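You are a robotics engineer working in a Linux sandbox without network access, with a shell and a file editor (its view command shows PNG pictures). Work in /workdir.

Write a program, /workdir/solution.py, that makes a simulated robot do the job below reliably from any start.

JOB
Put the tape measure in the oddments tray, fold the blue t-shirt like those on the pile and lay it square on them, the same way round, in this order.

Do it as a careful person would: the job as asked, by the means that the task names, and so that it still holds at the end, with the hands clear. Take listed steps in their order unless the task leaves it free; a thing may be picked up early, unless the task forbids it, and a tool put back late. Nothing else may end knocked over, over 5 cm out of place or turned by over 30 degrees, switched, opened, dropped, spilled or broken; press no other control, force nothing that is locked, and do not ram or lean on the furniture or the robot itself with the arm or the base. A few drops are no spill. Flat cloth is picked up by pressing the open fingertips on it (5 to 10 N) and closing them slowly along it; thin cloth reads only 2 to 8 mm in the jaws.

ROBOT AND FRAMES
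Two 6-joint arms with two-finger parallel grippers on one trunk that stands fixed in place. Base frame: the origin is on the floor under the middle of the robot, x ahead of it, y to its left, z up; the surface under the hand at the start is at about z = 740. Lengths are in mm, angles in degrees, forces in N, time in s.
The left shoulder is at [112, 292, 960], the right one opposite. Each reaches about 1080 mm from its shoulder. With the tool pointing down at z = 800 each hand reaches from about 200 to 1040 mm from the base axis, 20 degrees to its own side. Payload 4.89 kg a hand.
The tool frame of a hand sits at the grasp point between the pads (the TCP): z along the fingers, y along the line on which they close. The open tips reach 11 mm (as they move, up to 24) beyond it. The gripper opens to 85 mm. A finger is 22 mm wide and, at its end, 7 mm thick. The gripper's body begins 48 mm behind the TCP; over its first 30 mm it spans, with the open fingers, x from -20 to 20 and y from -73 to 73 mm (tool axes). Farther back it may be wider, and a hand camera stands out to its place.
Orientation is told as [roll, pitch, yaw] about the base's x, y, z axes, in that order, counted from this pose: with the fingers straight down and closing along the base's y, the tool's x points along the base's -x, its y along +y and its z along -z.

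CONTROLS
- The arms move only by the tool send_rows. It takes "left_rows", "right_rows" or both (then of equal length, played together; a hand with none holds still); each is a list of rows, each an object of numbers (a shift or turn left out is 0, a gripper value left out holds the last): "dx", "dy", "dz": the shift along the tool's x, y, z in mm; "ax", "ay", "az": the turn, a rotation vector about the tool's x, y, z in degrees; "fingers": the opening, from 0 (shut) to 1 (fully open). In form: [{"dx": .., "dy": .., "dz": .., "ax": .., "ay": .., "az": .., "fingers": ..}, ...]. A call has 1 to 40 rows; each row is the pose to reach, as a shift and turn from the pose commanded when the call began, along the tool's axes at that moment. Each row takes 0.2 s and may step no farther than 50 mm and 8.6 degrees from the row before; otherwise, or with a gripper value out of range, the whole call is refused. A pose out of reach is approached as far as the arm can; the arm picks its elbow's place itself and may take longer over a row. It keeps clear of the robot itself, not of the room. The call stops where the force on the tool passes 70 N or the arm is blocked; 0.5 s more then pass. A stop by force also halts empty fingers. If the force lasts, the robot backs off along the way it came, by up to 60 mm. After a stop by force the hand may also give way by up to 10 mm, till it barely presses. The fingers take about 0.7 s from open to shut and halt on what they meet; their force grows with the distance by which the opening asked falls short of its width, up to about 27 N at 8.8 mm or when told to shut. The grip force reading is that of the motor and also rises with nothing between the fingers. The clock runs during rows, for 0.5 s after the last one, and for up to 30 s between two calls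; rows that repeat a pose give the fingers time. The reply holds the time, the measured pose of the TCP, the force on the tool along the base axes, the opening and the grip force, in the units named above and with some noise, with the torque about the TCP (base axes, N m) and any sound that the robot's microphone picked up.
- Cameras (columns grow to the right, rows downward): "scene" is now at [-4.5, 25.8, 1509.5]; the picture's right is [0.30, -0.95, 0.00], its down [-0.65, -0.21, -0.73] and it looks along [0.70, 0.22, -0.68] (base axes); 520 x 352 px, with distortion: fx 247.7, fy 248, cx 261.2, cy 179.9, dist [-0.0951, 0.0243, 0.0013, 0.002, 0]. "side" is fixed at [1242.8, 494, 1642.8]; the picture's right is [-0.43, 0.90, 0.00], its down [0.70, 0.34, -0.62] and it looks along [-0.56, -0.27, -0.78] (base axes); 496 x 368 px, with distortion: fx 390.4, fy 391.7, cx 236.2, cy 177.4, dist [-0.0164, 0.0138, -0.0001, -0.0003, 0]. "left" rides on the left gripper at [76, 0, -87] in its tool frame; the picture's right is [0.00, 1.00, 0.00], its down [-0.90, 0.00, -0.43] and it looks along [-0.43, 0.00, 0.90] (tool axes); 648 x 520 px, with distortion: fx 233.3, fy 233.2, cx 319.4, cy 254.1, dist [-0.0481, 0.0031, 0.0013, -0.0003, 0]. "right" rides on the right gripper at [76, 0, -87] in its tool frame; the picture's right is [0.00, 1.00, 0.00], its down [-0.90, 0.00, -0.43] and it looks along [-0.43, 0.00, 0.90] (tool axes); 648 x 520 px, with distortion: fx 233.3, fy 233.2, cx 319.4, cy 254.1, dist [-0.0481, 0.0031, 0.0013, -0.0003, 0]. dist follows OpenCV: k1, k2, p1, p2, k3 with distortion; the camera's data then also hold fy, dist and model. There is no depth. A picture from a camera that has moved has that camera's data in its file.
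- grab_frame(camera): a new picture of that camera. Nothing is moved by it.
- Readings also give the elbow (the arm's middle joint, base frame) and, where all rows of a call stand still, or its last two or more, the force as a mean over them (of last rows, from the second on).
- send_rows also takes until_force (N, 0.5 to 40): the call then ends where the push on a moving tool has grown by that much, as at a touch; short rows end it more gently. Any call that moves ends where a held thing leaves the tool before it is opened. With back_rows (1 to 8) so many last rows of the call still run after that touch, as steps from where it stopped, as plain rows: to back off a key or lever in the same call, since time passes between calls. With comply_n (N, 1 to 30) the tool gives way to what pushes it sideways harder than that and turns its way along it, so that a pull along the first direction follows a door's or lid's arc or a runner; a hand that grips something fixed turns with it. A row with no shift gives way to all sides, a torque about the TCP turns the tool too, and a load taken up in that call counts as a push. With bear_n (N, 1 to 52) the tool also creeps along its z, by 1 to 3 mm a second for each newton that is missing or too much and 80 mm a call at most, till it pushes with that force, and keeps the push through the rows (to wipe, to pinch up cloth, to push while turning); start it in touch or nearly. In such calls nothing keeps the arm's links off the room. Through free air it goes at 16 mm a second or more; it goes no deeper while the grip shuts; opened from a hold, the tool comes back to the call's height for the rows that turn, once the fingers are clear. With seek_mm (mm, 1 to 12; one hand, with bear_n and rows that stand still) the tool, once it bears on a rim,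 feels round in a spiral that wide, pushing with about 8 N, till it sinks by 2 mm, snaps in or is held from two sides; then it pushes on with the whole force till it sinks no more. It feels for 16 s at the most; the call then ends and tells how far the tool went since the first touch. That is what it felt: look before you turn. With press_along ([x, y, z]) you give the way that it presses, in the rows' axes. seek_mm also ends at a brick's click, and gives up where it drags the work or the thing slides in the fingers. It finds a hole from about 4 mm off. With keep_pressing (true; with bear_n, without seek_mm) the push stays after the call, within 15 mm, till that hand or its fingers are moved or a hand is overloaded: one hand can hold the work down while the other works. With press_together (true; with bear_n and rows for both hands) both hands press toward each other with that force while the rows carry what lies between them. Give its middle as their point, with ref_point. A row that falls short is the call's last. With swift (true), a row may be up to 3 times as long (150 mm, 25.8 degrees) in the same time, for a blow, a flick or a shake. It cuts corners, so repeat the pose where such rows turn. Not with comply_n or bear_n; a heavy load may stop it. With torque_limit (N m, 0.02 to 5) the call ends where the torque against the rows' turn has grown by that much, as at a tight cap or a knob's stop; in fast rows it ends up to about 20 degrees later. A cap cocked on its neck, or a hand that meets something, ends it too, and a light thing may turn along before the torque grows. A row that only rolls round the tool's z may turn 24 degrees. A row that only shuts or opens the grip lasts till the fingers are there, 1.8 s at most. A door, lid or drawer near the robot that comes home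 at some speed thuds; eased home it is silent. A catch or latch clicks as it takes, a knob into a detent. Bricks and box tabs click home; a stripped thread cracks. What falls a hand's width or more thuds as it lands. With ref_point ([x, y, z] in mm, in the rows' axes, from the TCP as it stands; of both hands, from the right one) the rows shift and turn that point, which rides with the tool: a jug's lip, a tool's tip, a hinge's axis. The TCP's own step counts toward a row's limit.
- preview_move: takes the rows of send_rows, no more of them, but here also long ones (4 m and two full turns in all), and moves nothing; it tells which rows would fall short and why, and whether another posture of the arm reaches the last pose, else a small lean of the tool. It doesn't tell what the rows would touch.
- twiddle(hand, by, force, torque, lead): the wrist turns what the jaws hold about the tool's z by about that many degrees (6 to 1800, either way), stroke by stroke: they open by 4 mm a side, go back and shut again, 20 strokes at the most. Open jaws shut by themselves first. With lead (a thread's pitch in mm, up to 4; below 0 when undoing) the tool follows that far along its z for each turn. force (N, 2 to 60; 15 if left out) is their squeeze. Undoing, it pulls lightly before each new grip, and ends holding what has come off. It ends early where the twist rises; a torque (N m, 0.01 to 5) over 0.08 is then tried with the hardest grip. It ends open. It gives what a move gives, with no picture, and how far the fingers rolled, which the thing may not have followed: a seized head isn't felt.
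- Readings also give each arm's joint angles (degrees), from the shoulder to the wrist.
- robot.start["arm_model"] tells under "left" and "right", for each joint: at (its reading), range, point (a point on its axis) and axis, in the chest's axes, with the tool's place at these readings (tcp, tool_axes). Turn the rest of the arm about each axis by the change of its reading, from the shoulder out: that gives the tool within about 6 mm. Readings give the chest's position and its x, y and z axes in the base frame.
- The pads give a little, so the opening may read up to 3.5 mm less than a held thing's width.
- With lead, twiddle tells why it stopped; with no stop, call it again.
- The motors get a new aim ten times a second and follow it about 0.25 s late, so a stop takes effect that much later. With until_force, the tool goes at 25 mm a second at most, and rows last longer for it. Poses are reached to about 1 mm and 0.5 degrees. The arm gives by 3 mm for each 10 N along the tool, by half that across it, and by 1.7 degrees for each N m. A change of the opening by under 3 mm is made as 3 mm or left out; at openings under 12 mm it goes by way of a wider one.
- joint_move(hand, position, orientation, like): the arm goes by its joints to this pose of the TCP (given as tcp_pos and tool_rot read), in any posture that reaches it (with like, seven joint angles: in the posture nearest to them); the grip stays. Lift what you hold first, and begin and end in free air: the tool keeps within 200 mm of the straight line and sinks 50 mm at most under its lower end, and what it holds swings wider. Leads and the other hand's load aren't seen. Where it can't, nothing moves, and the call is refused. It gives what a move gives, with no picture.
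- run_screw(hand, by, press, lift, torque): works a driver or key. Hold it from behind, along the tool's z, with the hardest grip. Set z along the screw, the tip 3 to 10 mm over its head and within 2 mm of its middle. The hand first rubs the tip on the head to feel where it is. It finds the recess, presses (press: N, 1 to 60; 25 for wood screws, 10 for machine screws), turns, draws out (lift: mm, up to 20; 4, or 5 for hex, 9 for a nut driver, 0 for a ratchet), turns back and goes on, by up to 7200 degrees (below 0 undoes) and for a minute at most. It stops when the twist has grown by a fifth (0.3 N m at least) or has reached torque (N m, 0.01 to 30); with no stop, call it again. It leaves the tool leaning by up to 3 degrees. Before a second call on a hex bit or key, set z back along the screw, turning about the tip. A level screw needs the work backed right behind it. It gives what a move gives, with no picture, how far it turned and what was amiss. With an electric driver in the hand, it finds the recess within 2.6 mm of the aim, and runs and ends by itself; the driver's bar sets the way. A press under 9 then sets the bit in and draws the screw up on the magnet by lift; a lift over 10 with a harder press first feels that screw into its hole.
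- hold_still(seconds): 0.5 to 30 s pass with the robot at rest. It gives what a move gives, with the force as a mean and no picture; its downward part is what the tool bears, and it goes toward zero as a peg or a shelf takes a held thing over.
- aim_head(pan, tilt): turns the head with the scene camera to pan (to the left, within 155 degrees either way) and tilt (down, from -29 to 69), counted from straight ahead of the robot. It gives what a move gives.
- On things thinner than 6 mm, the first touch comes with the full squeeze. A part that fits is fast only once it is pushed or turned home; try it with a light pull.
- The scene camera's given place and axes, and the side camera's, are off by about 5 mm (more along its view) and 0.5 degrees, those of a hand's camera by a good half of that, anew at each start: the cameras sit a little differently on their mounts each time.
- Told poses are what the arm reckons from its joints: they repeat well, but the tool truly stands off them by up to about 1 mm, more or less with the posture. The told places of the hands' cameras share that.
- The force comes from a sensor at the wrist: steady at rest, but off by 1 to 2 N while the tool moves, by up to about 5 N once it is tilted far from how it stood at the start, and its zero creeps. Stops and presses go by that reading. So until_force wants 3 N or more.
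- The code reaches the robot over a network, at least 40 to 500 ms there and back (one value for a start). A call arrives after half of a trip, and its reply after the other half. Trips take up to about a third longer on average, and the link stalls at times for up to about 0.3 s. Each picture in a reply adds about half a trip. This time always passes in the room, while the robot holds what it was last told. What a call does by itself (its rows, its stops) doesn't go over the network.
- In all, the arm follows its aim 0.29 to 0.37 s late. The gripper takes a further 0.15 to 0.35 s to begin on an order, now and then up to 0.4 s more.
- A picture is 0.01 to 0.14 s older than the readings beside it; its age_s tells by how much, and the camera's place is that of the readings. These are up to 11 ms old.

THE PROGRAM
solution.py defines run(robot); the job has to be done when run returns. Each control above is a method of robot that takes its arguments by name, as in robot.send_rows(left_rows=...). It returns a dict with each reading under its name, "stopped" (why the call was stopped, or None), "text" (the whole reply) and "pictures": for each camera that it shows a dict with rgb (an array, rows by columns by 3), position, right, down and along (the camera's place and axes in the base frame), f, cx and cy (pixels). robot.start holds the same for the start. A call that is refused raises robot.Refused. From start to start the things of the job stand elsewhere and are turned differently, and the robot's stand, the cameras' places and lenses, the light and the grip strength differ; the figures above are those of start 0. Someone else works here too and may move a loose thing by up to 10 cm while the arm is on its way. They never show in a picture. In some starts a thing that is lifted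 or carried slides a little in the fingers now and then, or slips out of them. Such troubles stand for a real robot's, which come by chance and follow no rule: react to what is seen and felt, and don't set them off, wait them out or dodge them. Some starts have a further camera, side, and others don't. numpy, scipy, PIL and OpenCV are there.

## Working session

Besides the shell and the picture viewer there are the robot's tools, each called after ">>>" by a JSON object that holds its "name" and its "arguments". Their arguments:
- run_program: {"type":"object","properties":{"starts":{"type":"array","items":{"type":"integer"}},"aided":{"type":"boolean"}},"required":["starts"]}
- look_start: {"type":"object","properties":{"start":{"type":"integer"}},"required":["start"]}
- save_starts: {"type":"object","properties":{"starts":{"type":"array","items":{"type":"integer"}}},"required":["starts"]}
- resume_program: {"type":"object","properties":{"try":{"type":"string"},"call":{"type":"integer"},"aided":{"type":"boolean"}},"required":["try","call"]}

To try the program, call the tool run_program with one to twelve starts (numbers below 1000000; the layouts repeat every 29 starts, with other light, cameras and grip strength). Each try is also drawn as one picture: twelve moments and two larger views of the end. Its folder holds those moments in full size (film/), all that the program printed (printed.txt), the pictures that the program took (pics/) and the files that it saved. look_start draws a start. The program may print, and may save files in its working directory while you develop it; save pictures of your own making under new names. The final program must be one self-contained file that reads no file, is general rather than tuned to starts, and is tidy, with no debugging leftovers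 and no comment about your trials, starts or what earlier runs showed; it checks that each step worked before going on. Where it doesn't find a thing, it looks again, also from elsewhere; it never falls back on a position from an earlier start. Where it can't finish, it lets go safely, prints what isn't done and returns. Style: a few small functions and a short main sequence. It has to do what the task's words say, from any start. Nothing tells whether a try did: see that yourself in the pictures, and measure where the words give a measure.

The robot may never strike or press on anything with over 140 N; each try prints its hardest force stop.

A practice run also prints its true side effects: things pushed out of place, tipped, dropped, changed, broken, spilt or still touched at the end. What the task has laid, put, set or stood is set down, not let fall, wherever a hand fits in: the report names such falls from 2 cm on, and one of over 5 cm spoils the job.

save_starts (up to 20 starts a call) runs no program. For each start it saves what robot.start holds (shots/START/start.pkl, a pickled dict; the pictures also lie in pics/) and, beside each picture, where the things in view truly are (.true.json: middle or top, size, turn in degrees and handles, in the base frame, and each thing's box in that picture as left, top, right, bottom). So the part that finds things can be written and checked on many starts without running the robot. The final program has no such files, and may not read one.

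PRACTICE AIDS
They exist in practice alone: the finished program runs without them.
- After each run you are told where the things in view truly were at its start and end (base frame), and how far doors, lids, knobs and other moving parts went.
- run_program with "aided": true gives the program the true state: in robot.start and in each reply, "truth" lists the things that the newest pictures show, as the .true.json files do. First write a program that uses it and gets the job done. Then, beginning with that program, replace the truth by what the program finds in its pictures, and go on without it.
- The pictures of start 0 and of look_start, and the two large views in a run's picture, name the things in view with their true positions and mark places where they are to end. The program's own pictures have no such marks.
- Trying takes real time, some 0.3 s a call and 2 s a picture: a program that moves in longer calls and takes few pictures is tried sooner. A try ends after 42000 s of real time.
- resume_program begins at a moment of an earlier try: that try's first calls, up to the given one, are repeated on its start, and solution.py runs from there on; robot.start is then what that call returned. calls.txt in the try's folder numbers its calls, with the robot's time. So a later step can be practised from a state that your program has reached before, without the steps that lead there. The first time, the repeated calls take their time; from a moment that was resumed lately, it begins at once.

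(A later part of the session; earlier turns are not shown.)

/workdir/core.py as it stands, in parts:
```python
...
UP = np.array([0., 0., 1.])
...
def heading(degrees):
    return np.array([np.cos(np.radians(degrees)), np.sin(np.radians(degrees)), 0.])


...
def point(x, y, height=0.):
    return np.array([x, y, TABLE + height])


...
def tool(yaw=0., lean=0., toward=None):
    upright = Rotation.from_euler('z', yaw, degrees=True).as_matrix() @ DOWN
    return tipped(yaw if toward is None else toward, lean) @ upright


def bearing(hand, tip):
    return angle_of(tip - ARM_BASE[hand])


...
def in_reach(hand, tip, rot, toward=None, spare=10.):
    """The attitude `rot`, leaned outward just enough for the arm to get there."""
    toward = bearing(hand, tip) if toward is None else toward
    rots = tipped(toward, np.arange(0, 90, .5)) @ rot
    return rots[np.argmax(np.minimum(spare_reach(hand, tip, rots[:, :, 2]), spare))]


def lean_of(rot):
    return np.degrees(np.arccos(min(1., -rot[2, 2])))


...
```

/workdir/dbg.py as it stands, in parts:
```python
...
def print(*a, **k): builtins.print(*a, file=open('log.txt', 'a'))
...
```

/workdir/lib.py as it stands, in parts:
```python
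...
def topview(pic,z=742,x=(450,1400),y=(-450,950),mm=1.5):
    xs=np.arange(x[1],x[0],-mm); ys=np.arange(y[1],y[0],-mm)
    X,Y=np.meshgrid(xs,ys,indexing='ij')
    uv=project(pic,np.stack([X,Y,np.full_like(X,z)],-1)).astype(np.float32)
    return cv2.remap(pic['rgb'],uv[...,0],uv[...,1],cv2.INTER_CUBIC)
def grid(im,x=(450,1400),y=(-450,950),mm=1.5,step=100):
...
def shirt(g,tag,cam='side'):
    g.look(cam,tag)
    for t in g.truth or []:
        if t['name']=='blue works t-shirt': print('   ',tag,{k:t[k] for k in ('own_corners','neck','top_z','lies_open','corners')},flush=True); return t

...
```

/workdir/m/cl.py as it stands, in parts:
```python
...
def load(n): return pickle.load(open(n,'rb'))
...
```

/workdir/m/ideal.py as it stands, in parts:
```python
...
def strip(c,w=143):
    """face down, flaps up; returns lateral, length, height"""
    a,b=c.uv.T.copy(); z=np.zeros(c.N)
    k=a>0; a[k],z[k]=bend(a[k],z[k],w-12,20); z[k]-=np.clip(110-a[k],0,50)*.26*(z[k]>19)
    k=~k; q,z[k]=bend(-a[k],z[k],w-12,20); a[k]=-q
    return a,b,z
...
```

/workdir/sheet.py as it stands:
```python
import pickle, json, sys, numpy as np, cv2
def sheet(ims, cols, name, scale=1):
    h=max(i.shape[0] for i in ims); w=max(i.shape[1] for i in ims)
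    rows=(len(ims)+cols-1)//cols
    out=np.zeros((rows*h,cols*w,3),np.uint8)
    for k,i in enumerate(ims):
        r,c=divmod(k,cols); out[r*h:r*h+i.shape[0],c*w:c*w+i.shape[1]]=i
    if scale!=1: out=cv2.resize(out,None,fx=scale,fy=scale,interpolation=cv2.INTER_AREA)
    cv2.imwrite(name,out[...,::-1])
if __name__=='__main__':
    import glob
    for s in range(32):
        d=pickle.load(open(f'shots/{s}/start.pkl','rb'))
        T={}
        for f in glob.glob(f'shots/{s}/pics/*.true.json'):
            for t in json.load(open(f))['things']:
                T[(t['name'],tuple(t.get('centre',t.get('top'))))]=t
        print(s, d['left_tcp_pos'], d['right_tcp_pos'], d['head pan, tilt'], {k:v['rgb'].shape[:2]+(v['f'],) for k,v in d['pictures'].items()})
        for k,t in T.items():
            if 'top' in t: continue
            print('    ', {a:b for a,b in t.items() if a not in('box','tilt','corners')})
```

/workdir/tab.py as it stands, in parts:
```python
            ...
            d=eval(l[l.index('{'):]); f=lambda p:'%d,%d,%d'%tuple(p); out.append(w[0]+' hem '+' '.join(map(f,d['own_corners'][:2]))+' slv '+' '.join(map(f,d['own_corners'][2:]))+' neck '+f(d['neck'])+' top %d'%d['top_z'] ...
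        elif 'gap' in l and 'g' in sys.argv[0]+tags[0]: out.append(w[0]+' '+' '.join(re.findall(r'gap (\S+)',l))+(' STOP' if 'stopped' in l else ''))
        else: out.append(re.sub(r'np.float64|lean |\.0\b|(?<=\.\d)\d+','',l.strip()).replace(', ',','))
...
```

View /workdir/v/t.png

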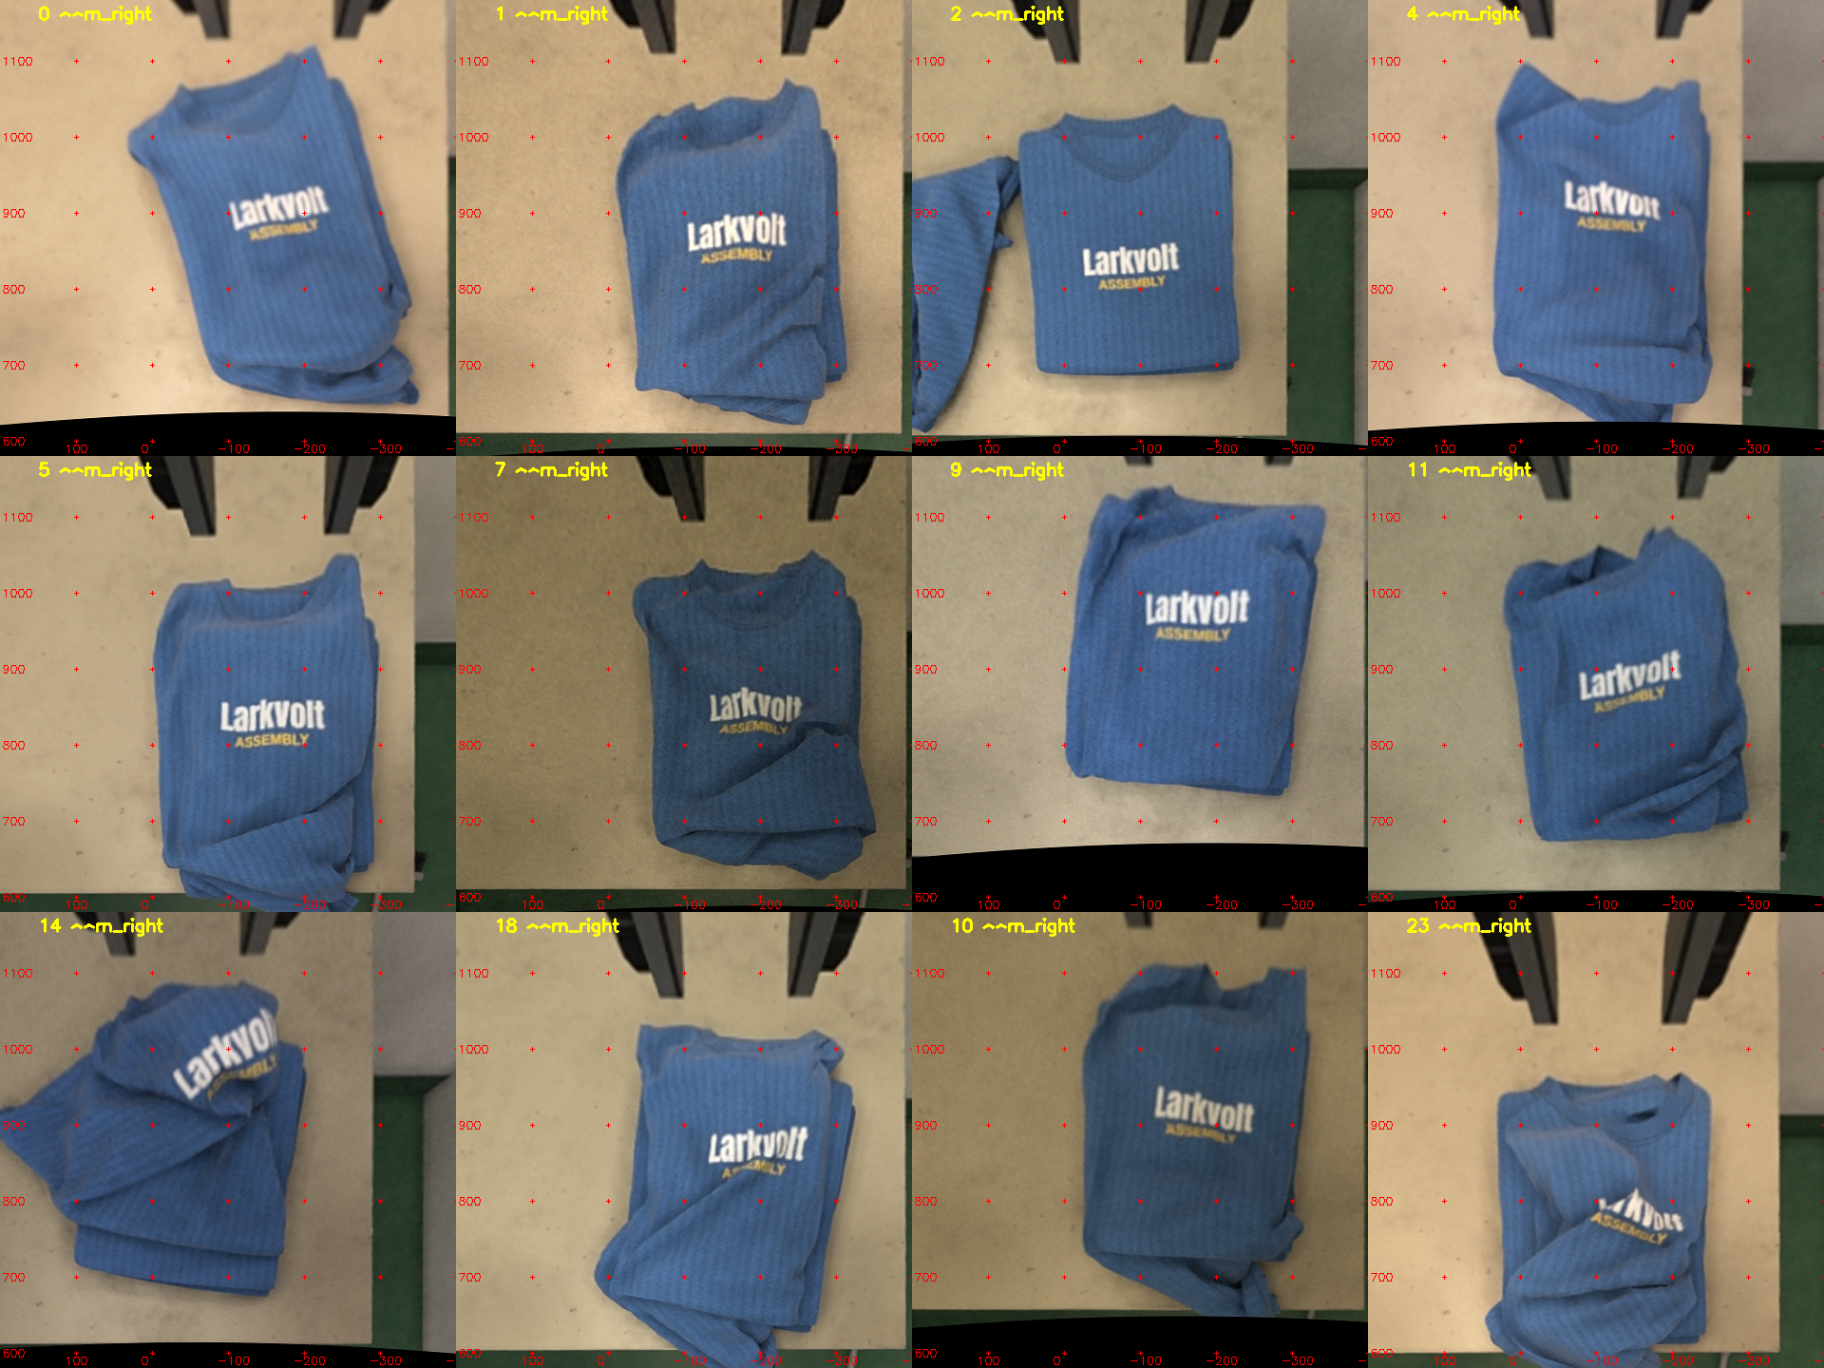

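```bash
cd /workdir; grep -hE "^(down|pinch|shut|again|fold|fhang|line|hem|turn)" runs/008_start2/log.txt | cut -c1-200 | head -12; echo; grep -hE "^(down|pinch|shut|again|line|near)" runs/008_start14/log.txt | cut -c1-200 | tail -6; python3 - <<'E'
import pickle,numpy as np,cv2,re
from lib import *
from sheet import sheet
ims=[]
for s in (0,1,4,5,7,9,11,14,18,10,23):
    p=pickle.load(open(f'runs/008_start{s}/e_left.pkl','rb')); log=open(f'runs/008_start{s}/log.txt').read()
    tips=[eval(x) for x in re.findall(r'[lr] (\[[^]]*\]) lean',re.findall('^down.*',log,re.M)[-1])]
    T=[t for t in pickle.load(open(f'runs/008_start{s}/e.pkl','rb'))['truth'] if t['name']=='blue works t-shirt'][0]
    y=tips[0][1]; x=tips[0][0]; kw=dict(x=(x-50,x+400),y=(y-260,y+220),mm=1.); im=grid(topview(p,748,**kw),**kw)
    for q,c in zip(tips+[T['own_corners'][0]],[(255,0,0),(0,255,0),(255,255,0)]): cv2.circle(im,(int(y+220-q[1]),int(x+400-q[0])),5,c,-1)
    cv2.putText(im,str(s),(60,30),0,1,(255,255,255),2); ims.append(im)
sheet(ims,4,'v/t.png',1)
E
```

```text
down t=38.2  l [796, 613, 745] lean 0 F[0, 0, 0] gap 36.0@0.1 | r [838, 211, 750] lean 21 F[0, 0, 0] gap 36.4@0.1
pinch t=42.2  l [796, 612, 743] lean 0 F[-1, -1, 6] gap 4.4@10.2 | r [841, 213, 746] lean 21 F[-1, 1, 7] gap 4.4@10.7
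shut t=43.6  l [796, 612, 743] lean 0 F[1, -1, 6] gap 3.6@29.2 | r [841, 213, 746] lean 21 F[1, 2, 6] gap 3.6@29.7
turn t=57.3  l [976, 541, 1149] lean 45 F[2, -1, 0] gap 3.6@29.7 | r [975, 91, 1149] lean 64 F[0, 4, 0] gap 3.6@29.1
hem t=61.9  l [688, 541, 757] lean 20 F[2, -2, 0] gap 3.6@30.1 | r [691, 94, 756] lean 20 F[1, 2, 1] gap 3.6@29.7
fold {'left': np.float64(976.0), 'right': np.float64(966.0)} left rim 241.60327469252906
down t=73.0  l [959, 534, 747] lean 0 F[0, 0, 1] gap 34.4@0.2 | r [951, 99, 753] lean 29 F[0, 2, 3] gap 34.4@0.1
pinch t=76.8  l [960, 534, 744] lean 0 F[-1, -1, 6] gap 4.0@9.9 | r [954, 102, 748] lean 29 F[-1, 2, 6] gap 2.0@3.9
shut t=82.6  l [960, 534, 744] lean 0 F[-1, -2, 6] gap 3.2@29.9 | r [954, 102, 748] lean 29 F[-1, 2, 7] gap 2.0@3.9
again t=88.6  l [960, 534, 744] lean 0 F[-1, -2, 6] gap 3.2@29.1 | r [954, 102, 748] lean 29 F[-1, 1, 7] gap 2.0@3.6
fhang t=90.7 stopped in row 7 (right hand): the held thing left the tool; the comma l [902, 530, 945] lean 30 F[2, 1, 0] gap 3.2@30.2 | r [902, 102, 946] lean 31 F[0, 1, 0] gap 0.0@24.7
down t=110.8 stopped in row 8 (right hand): the force on the tool passed its limit  l [731, 140, 765] lean 18 F[1, 0, 0] gap 34.0@0.0 | r [997, 116, 777] lean 51 F[-2, 2, 4] gap 36.8@0.0

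pinch t=75.7  l [963, 576, 746] lean 2 F[0, -1, 6] gap 5.8@20.6 | r [966, 149, 750] lean 40 F[-1, -1, 6] gap 1.9@20.8
near 588.0 far 318.0 rim 285.99641486728103 print [150.   25.3] 12.308016777038574
down t=98.4  l [611, 193, 751] lean 18 F[-2, 1, 2] gap 33.9@0.2 | r [864, 236, 756] lean 33 F[0, -1, 4] gap 60.8@0.6
pinch t=109.8  l [614, 194, 747] lean 18 F[-2, 1, 10] gap 8.0@3.5 | r [871, 240, 749] lean 33 F[0, 1, 8] gap 2.6@20.2
again t=120.6  l [614, 194, 747] lean 18 F[-2, 1, 9] gap 8.0@3.0 | r [871, 240, 749] lean 33 F[0, 0, 8] gap 2.6@20.9
line t=122.8 stopped in row 6 (left hand): the held thing left the tool; the comman l [649, 136, 893] lean 22 F[-1, 1, 0] gap 0.0@8.7 | r [904, 156, 893] lean 31 F[0, 0, -1] gap 2.6@20.9
```

View /workdir/v/t.png

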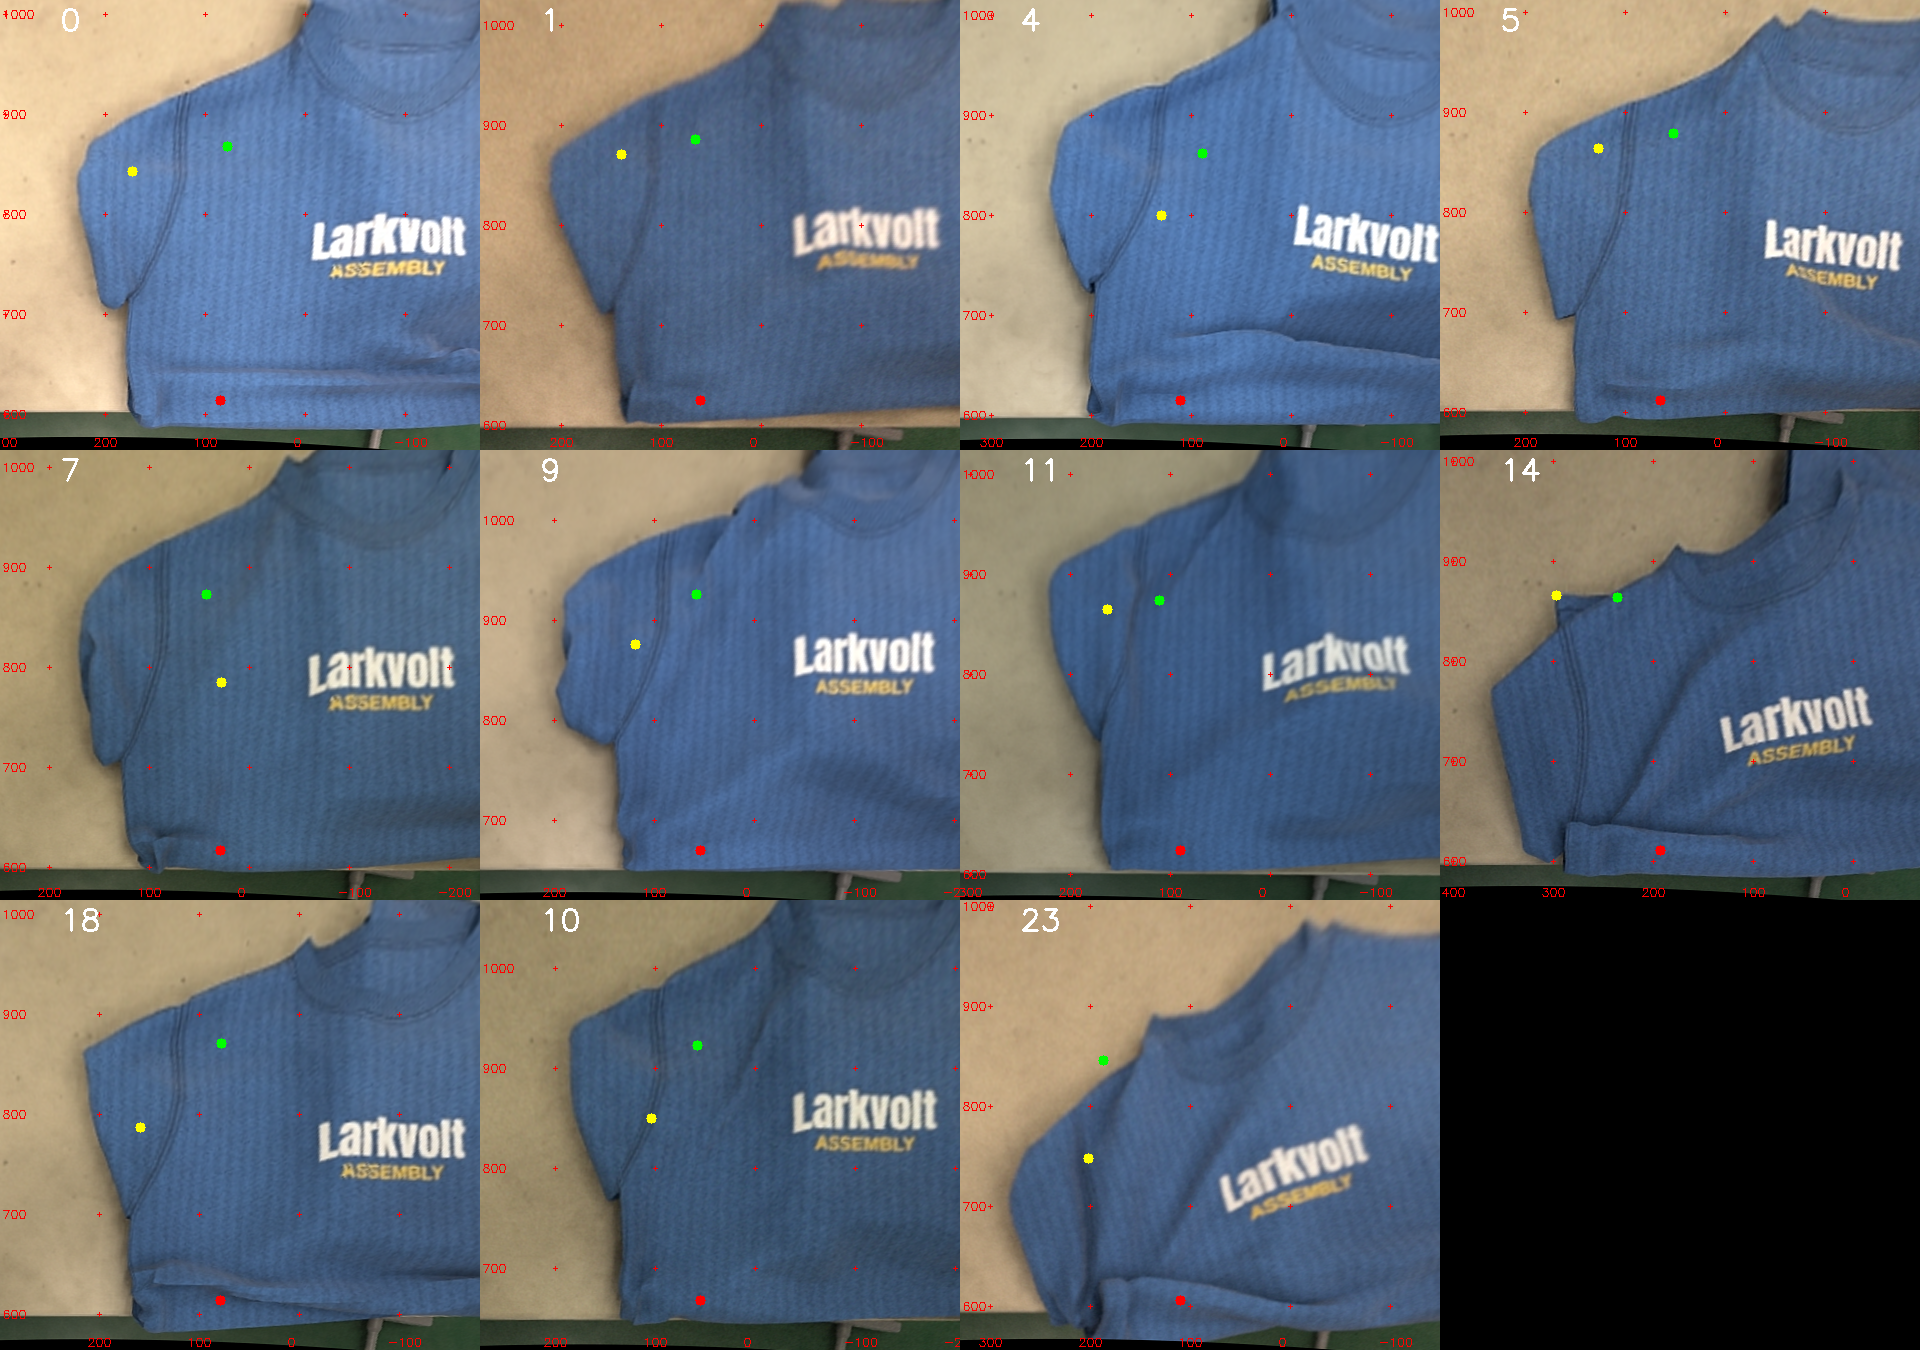

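```bash
cd /workdir; python3 - <<'E'
import pickle,numpy as np,cv2,re
from lib import *
from sheet import sheet
ims=[]
for s in (0,4,14,23,1,7,9,11):
    log=open(f'runs/008_start{s}/log.txt').read()
    tips=[eval(x) for x in re.findall(r'[lr] (\[[^]]*\]) lean',re.findall('^down.*',log,re.M)[1])]
    p=pickle.load(open(f'runs/008_start{s}/c_left.pkl','rb'))
    y=tips[0][1]; x=tips[0][0]; kw=dict(x=(x-190,x+60),y=(y-480,y+100),mm=1.25); im=grid(topview(p,752,**kw),**kw)
    for q in tips: cv2.circle(im,(int((y+100-q[1])/1.25),int((x+60-q[0])/1.25)),4,(255,0,0),-1)
    cv2.putText(im,str(s),(60,30),0,1,(255,255,255),2); ims.append(im)
    print(s,re.findall('^fold.*',log,re.M)[0].replace('np.float64',''),re.findall(r'gap (\S+)',re.findall('^fhang.*',log,re.M)[0]))
sheet(ims,4,'v/t1.png',1)
ims=[pickle.load(open(f'runs/008_start{s}/{n}.pkl','rb'))['rgb'][:352,:496] for n in('c','d') for s in (0,4,14,23)]
sheet(ims,4,'v/t2.png',1)
a,b=cv2.imread('v/t1.png'),cv2.imread('v/t2.png'); a=cv2.resize(a,(b.shape[1],a.shape[0]*b.shape[1]//a.shape[1])); cv2.imwrite('v/t.png',np.vstack([a,b]))
E
```

```text
0 fold {'left': (944.0), 'right': (936.0)} left rim 234.72718753633941 ['4.4@26.5', '3.1@26.6']
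4 fold {'left': (958.0), 'right': (958.0)} left rim 240.0 ['3.3@27.4', '4.0@27.5']
14 fold {'left': (978.0), 'right': (974.0)} left rim 255.99641486728103 ['5.1@20.9', '1.9@20.5']
23 fold {'left': (940.0), 'right': (942.0)} left rim 238.0 ['3.6@42.5', '3.1@42.8']
1 fold {'left': (942.0), 'right': (944.0)} left rim 239.42351117883774 ['2.4@33.3', '2.8@23.6']
7 fold {'left': (962.0), 'right': (948.0)} left rim 245.80053127578952 ['2.9@20.4', '3.6@20.5']
9 fold {'left': (1018.0), 'right': (1010.0)} left rim 239.64370612505235 ['2.3@20.5', '3.7@21.3']
11 fold {'left': (982.0), 'right': (972.0)} left rim 248.04285717010708 ['2.2@29.8', '3.2@3.5']
```

View /workdir/v/t.png

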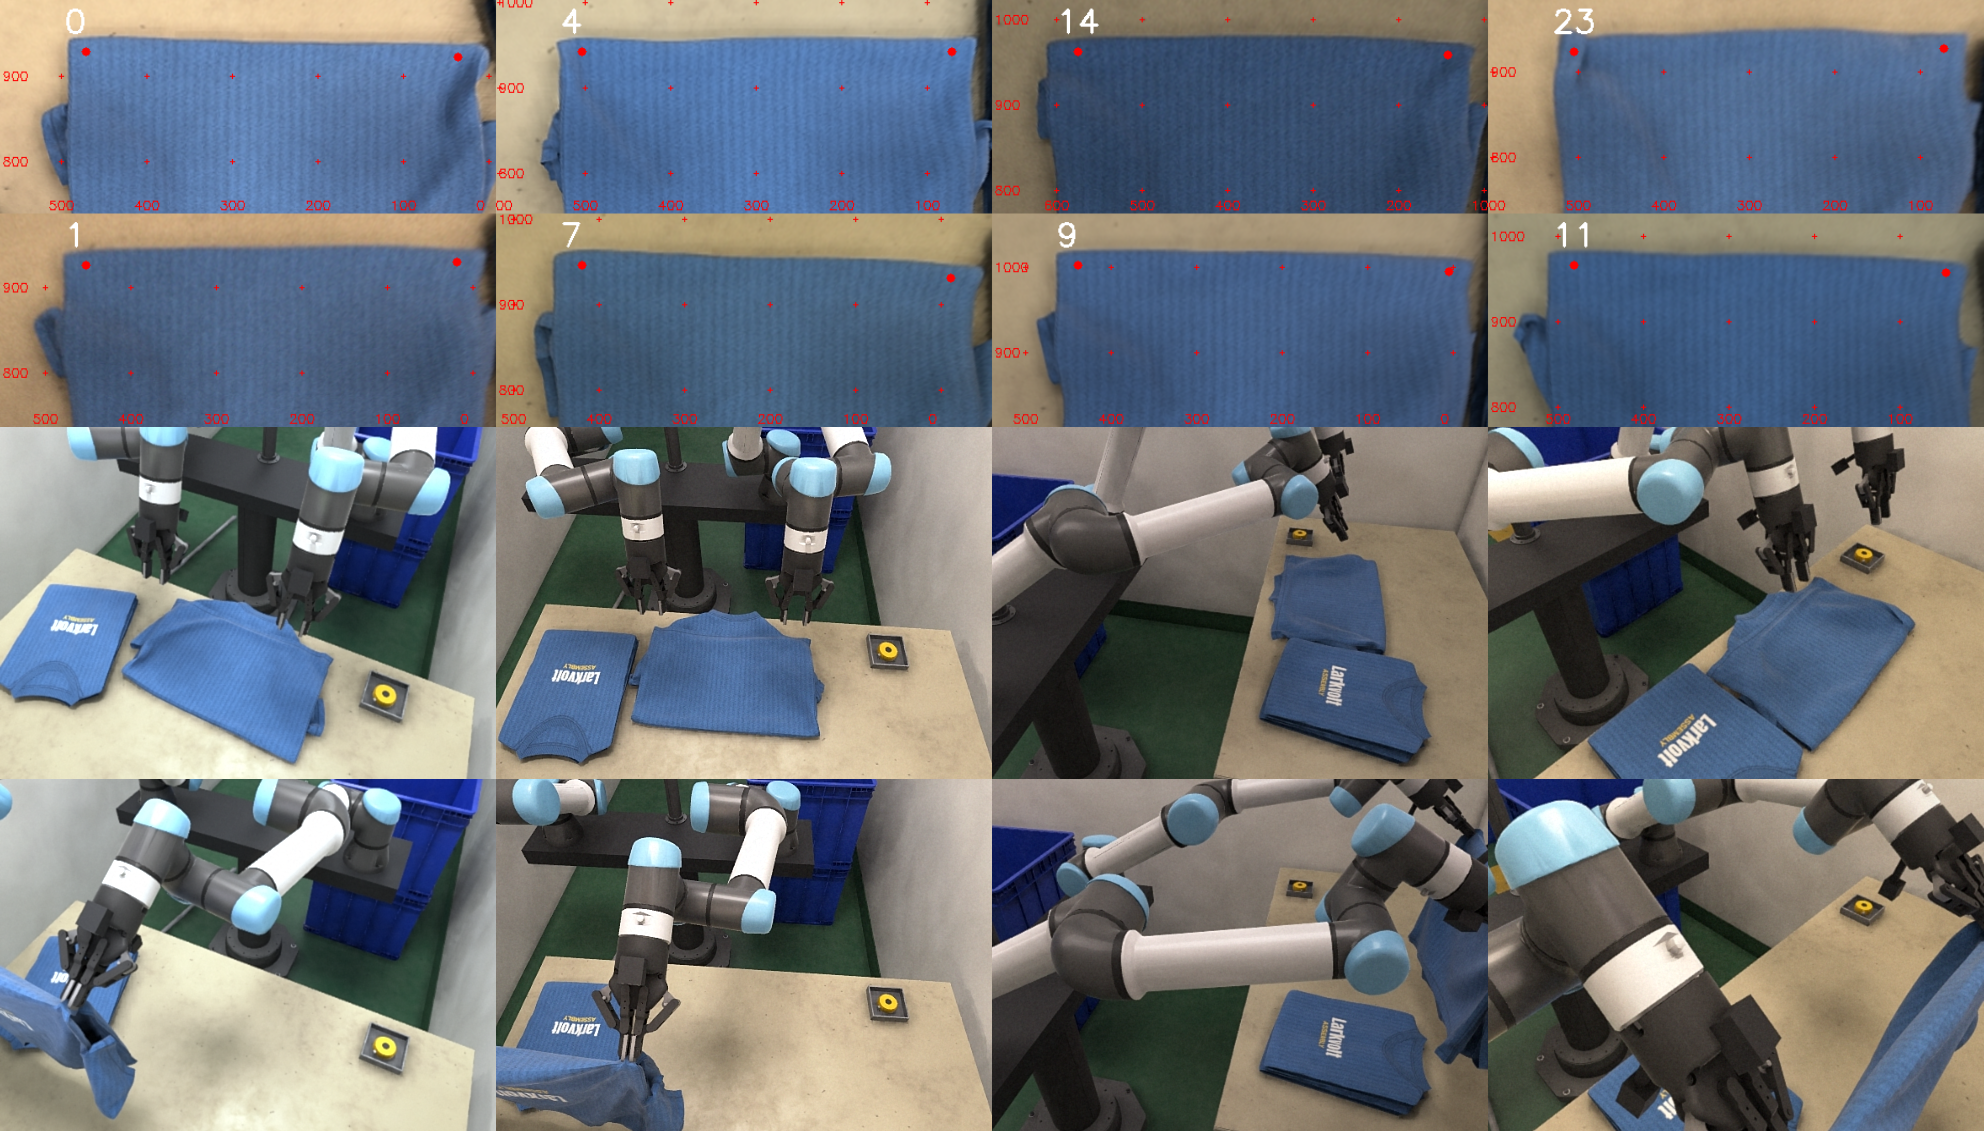

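```bash
cd /workdir; cat > grips.py <<'E'
import re,sys
for s in sys.argv[2:]:
    out=[];t=0
    for l in open(f'runs/{sys.argv[1]}_start{s}/log.txt'):
        m=re.match(r'(\w+) t=([\d.]+)',l)
        if l.startswith('variant'): out.append(l.strip()[9:16])
        if m:
            g=' '.join('%s@%.0f'%(a,float(x)) for a,x in re.findall(r'gap ([\d.]+)@([\d.]+)',l))
            if m.group(1) in('pinch','again','shut','eased'): out.append('%s%.1f(%s)'%(m.group(1)[0].replace('p','\n   p'),float(m.group(2))-t,g))
            if m.group(1) in('hang','fhang','line'): out.append('-> '+g+(' STOP' if 'stopped' in l else ''))
            t=float(m.group(2))
    print(s,*out)
E
python3 grips.py 008 0 1 2 4 5 7 9 11 14 18 10 23 | tr '\n' ' ' | sed -E "s/ ([0-9]+ ')/\n\1/g; s/    / | /g"
```

```text
0 'fast', |  p3.6(4.8@17 3.1@27) -> 4.8@17 3.1@27 |  p6.3(4.4@27 6.1@4) a2.2(4.4@27 3.1@27) -> 4.4@26 3.1@27 |  p6.4(4.8@5 3.6@27) a1.8(2.7@26 3.6@27) -> 2.7@26 3.6@26
1 'tiny', |  p3.5(3.6@32 3.6@32) -> 3.6@32 3.6@32 |  p3.7(2.4@33 2.8@24) -> 2.4@33 2.8@24 |  p7.8(3.2@28 4.1@7) a5.9(3.2@28 4.1@6) -> 3.2@28 3.6@5
2 'short' |  p4.0(4.4@10 4.4@11) s1.4(3.6@29 3.6@30) -> 3.6@30 3.6@30 |  p3.8(4.0@10 2.0@4) s5.8(3.2@30 2.0@4) a6.0(3.2@29 2.0@4) -> 3.2@30 0.0@25 STOP |  p2.3(2.4@0 2.0@0) s1.6(0.0@24 0.0@24) -> 0.0@24 0.0@24
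4 'tiny', |  p7.8(3.6@28 2.6@6) a2.0(3.6@28 2.3@28) -> 3.6@28 2.3@28 |  p8.1(4.3@7 4.3@28) a1.5(3.3@28 4.3@28) -> 3.3@27 4.0@28 |  p5.2(3.3@28 3.6@27) -> 3.3@27 3.3@26
5 'fast', |  p3.4(3.2@35 3.6@41) -> 3.2@35 3.6@42 |  p6.5(6.0@8 4.0@40) a2.3(4.0@42 4.0@40) -> 3.6@42 4.0@39 |  p3.9(2.4@42 2.8@42) -> 2.4@42 2.8@41
7 'ramp', |  p5.4(4.4@7 5.5@11) s1.5(3.6@20 4.8@21) -> 3.6@21 4.8@20 |  p6.6(4.4@6 5.1@11) s1.5(3.2@21 4.0@20) -> 2.9@20 3.6@20 |  p7.0(4.0@6 4.4@7) s1.7(3.2@21 3.6@21) -> 3.2@21 3.6@21
9 'ramp', |  p5.6(4.8@7 5.3@10) s1.3(3.9@21 4.4@21) -> 3.9@20 4.4@21 |  p6.4(3.2@4 4.4@7) s1.3(2.3@20 3.7@21) -> 2.3@20 3.7@21 |  p34.2(3.2@3 5.5@10) s1.3(2.3@20 5.3@20) -> 2.3@21 5.3@21
11 'short' |  p3.7(4.7@10 5.0@11) s1.3(4.0@30 4.3@30) -> 4.0@30 4.3@30 |  p4.0(2.9@5 4.0@6) s5.7(2.2@30 4.0@6) a5.9(2.2@30 4.0@6) -> 2.2@30 3.2@4 |  p3.8(2.9@4 4.3@9) s1.3(2.5@30 3.6@30) -> 2.5@30 3.6@30
14 'tiny', |  p3.2(3.8@19 3.2@21) -> 3.8@18 3.2@21 |  p4.0(5.8@21 1.9@21) -> 5.1@21 1.9@20 |  p11.4(8.0@4 2.6@20) a10.8(8.0@3 2.6@21) -> 0.0@9 2.6@21 STOP
18 'ramp', |  p6.5(4.4@12 2.4@23) s6.1(3.3@44 2.4@23) -> 3.3@43 2.0@23 |  p11.4(4.0@11 4.4@10) s1.6(3.3@44 3.3@44) -> 3.3@44 3.3@44 |  p6.2(2.0@40 3.5@8) s1.6(2.0@40 2.4@44) -> 2.0@38 2.4@44
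10 'fast', |  p6.4(3.1@41 4.4@7) a2.0(3.1@42 3.1@42) -> 3.1@42 3.1@42 |  p6.3(2.1@42 4.4@5) a2.2(2.1@42 2.3@42) -> 2.1@42 2.3@42 |  p3.2(2.3@42 2.7@42) -> 2.3@41 2.3@42
23 'short' |  p3.4(4.7@17 4.4@15) s1.1(3.6@43 3.6@43) -> 3.6@43 3.6@43 |  p3.4(4.7@15 4.7@14) s1.3(3.6@43 3.6@43) -> 3.6@42 3.1@43 |  p3.4(2.3@16 2.3@0) s5.7(2.3@16 1.6@42) -> 2.3@16 1.3@42 
```

```bash
cd /workdir; cat > tmp1.py <<'E'
import pickle,numpy as np
from core import *
import arms
P=pickle.load(open('piles.pkl','rb')); P=P if isinstance(P,dict) else dict(enumerate(P))
for s,(pc,py,edge) in P.items():
    pc=np.r_[pc[:2],779]; PU,PL=heading(py),heading(py+90)
    side = pc + 143 * PL + np.linspace(-186, 160, 30)[:, None] * PU; pl = side[side[:, 0] < edge + 380, 1].max(); pg=side[np.argmin(abs(side[:,0]-edge-320)),1]
    G=point(edge+320,pl+78,2)
    land=pc+135*PU+130*PL+22*UP
    print(s,pc[:2].round(),round(py),edge,'pl',round(pl),round(pg),'lean',[round(lean_of(in_reach('right',G+25*UP,tool(y),y))) for y in(-15,0,10,20)],'at 55:',round(lean_of(in_reach('right',point(edge+320,pg+55,27),tool(0),0))),'land',round(lean_of(in_reach('right',land,tool(0)))),round(bearing('right',land)))
E
python3 tmp1.py
```

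```text
0 [ 907. -162.] 18 600 pl 9 -6 lean [31, 24, 22, 20] at 55: 18 land 28 24
1 [ 852. -169.] 5 600 pl -15 -20 lean [25, 19, 18, 17] at 55: 16 land 19 23
2 [874. -82.] 4 600 pl 68 64 lean [52, 38, 32, 30] at 55: 30 land 36 27
3 [ 829. -115.] -1 600 pl 31 26 lean [40, 28, 25, 24] at 55: 23 land 22 26
4 [ 889. -109.] 1 600 pl 36 34 lean [42, 29, 26, 24] at 55: 24 land 39 25
5 [ 818. -153.] 0 600 pl -10 -10 lean [26, 20, 18, 18] at 55: 17 land 15 24
6 [ 864. -108.] 0 600 pl 35 35 lean [42, 29, 26, 24] at 55: 24 land 31 25
7 [ 847. -194.] 2 600 pl -46 -48 lean [18, 15, 14, 13] at 55: 12 land 17 21
8 [ 915. -120.] -2 600 pl 29 23 lean [39, 28, 24, 23] at 55: 22 land 50 23
9 [ 952. -166.] -9 650 pl 4 -24 lean [52, 40, 34, 32] at 55: 28 land 62 19
10 [ 914. -170.] -2 650 pl -19 -29 lean [53, 34, 30, 28] at 55: 28 land 40 21
11 [ 869. -144.] 8 600 pl 15 8 lean [33, 24, 22, 21] at 55: 19 land 25 25
12 [ 837. -115.] 2 600 pl 33 31 lean [41, 28, 26, 24] at 55: 24 land 23 26
13 [ 858. -152.] -2 600 pl -3 -11 lean [28, 22, 19, 19] at 55: 16 land 25 23
14 [870. -45.] -6 600 pl 117 93 lean [51, 54, 50, 41] at 55: 39 land 46 27
15 [ 846. -106.] 0 600 pl 37 37 lean [43, 30, 26, 24] at 55: 24 land 26 26
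16 [ 870. -195.] 6 650 pl -36 -41 lean [41, 30, 28, 26] at 55: 26 land 21 22
17 [ 897. -142.] 4 600 pl 7 3 lean [30, 23, 21, 20] at 55: 18 land 34 23
18 [ 830. -165.] -9 600 pl 5 -34 lean [30, 23, 21, 19] at 55: 14 land 18 21
19 [830. -63.] -3 600 pl 90 75 lean [52, 49, 38, 34] at 55: 33 land 28 28
20 [ 928. -170.] 12 650 pl -5 -15 lean [52, 37, 32, 30] at 55: 30 land 37 23
21 [ 894. -133.] -3 600 pl 21 9 lean [35, 26, 23, 22] at 55: 19 land 38 23
22 [ 902. -177.] 12 600 pl -16 -26 lean [24, 19, 18, 17] at 55: 15 land 28 23
23 [ 801. -105.] 0 600 pl 38 38 lean [44, 30, 26, 25] at 55: 25 land 16 27
24 [ 882. -109.] -1 600 pl 37 33 lean [43, 30, 26, 25] at 55: 24 land 36 25
25 [815. -95.] 1 600 pl 51 50 lean [52, 32, 28, 27] at 55: 27 land 20 27
26 [ 826. -123.] -7 600 pl 42 10 lean [48, 30, 27, 25] at 55: 20 land 22 24
27 [ 917. -157.] 18 650 pl 29 10 lean [52, 54, 40, 37] at 55: 35 land 31 24
28 [ 888. -155.] 1 600 pl -11 -12 lean [26, 20, 18, 18] at 55: 16 land 32 22
```

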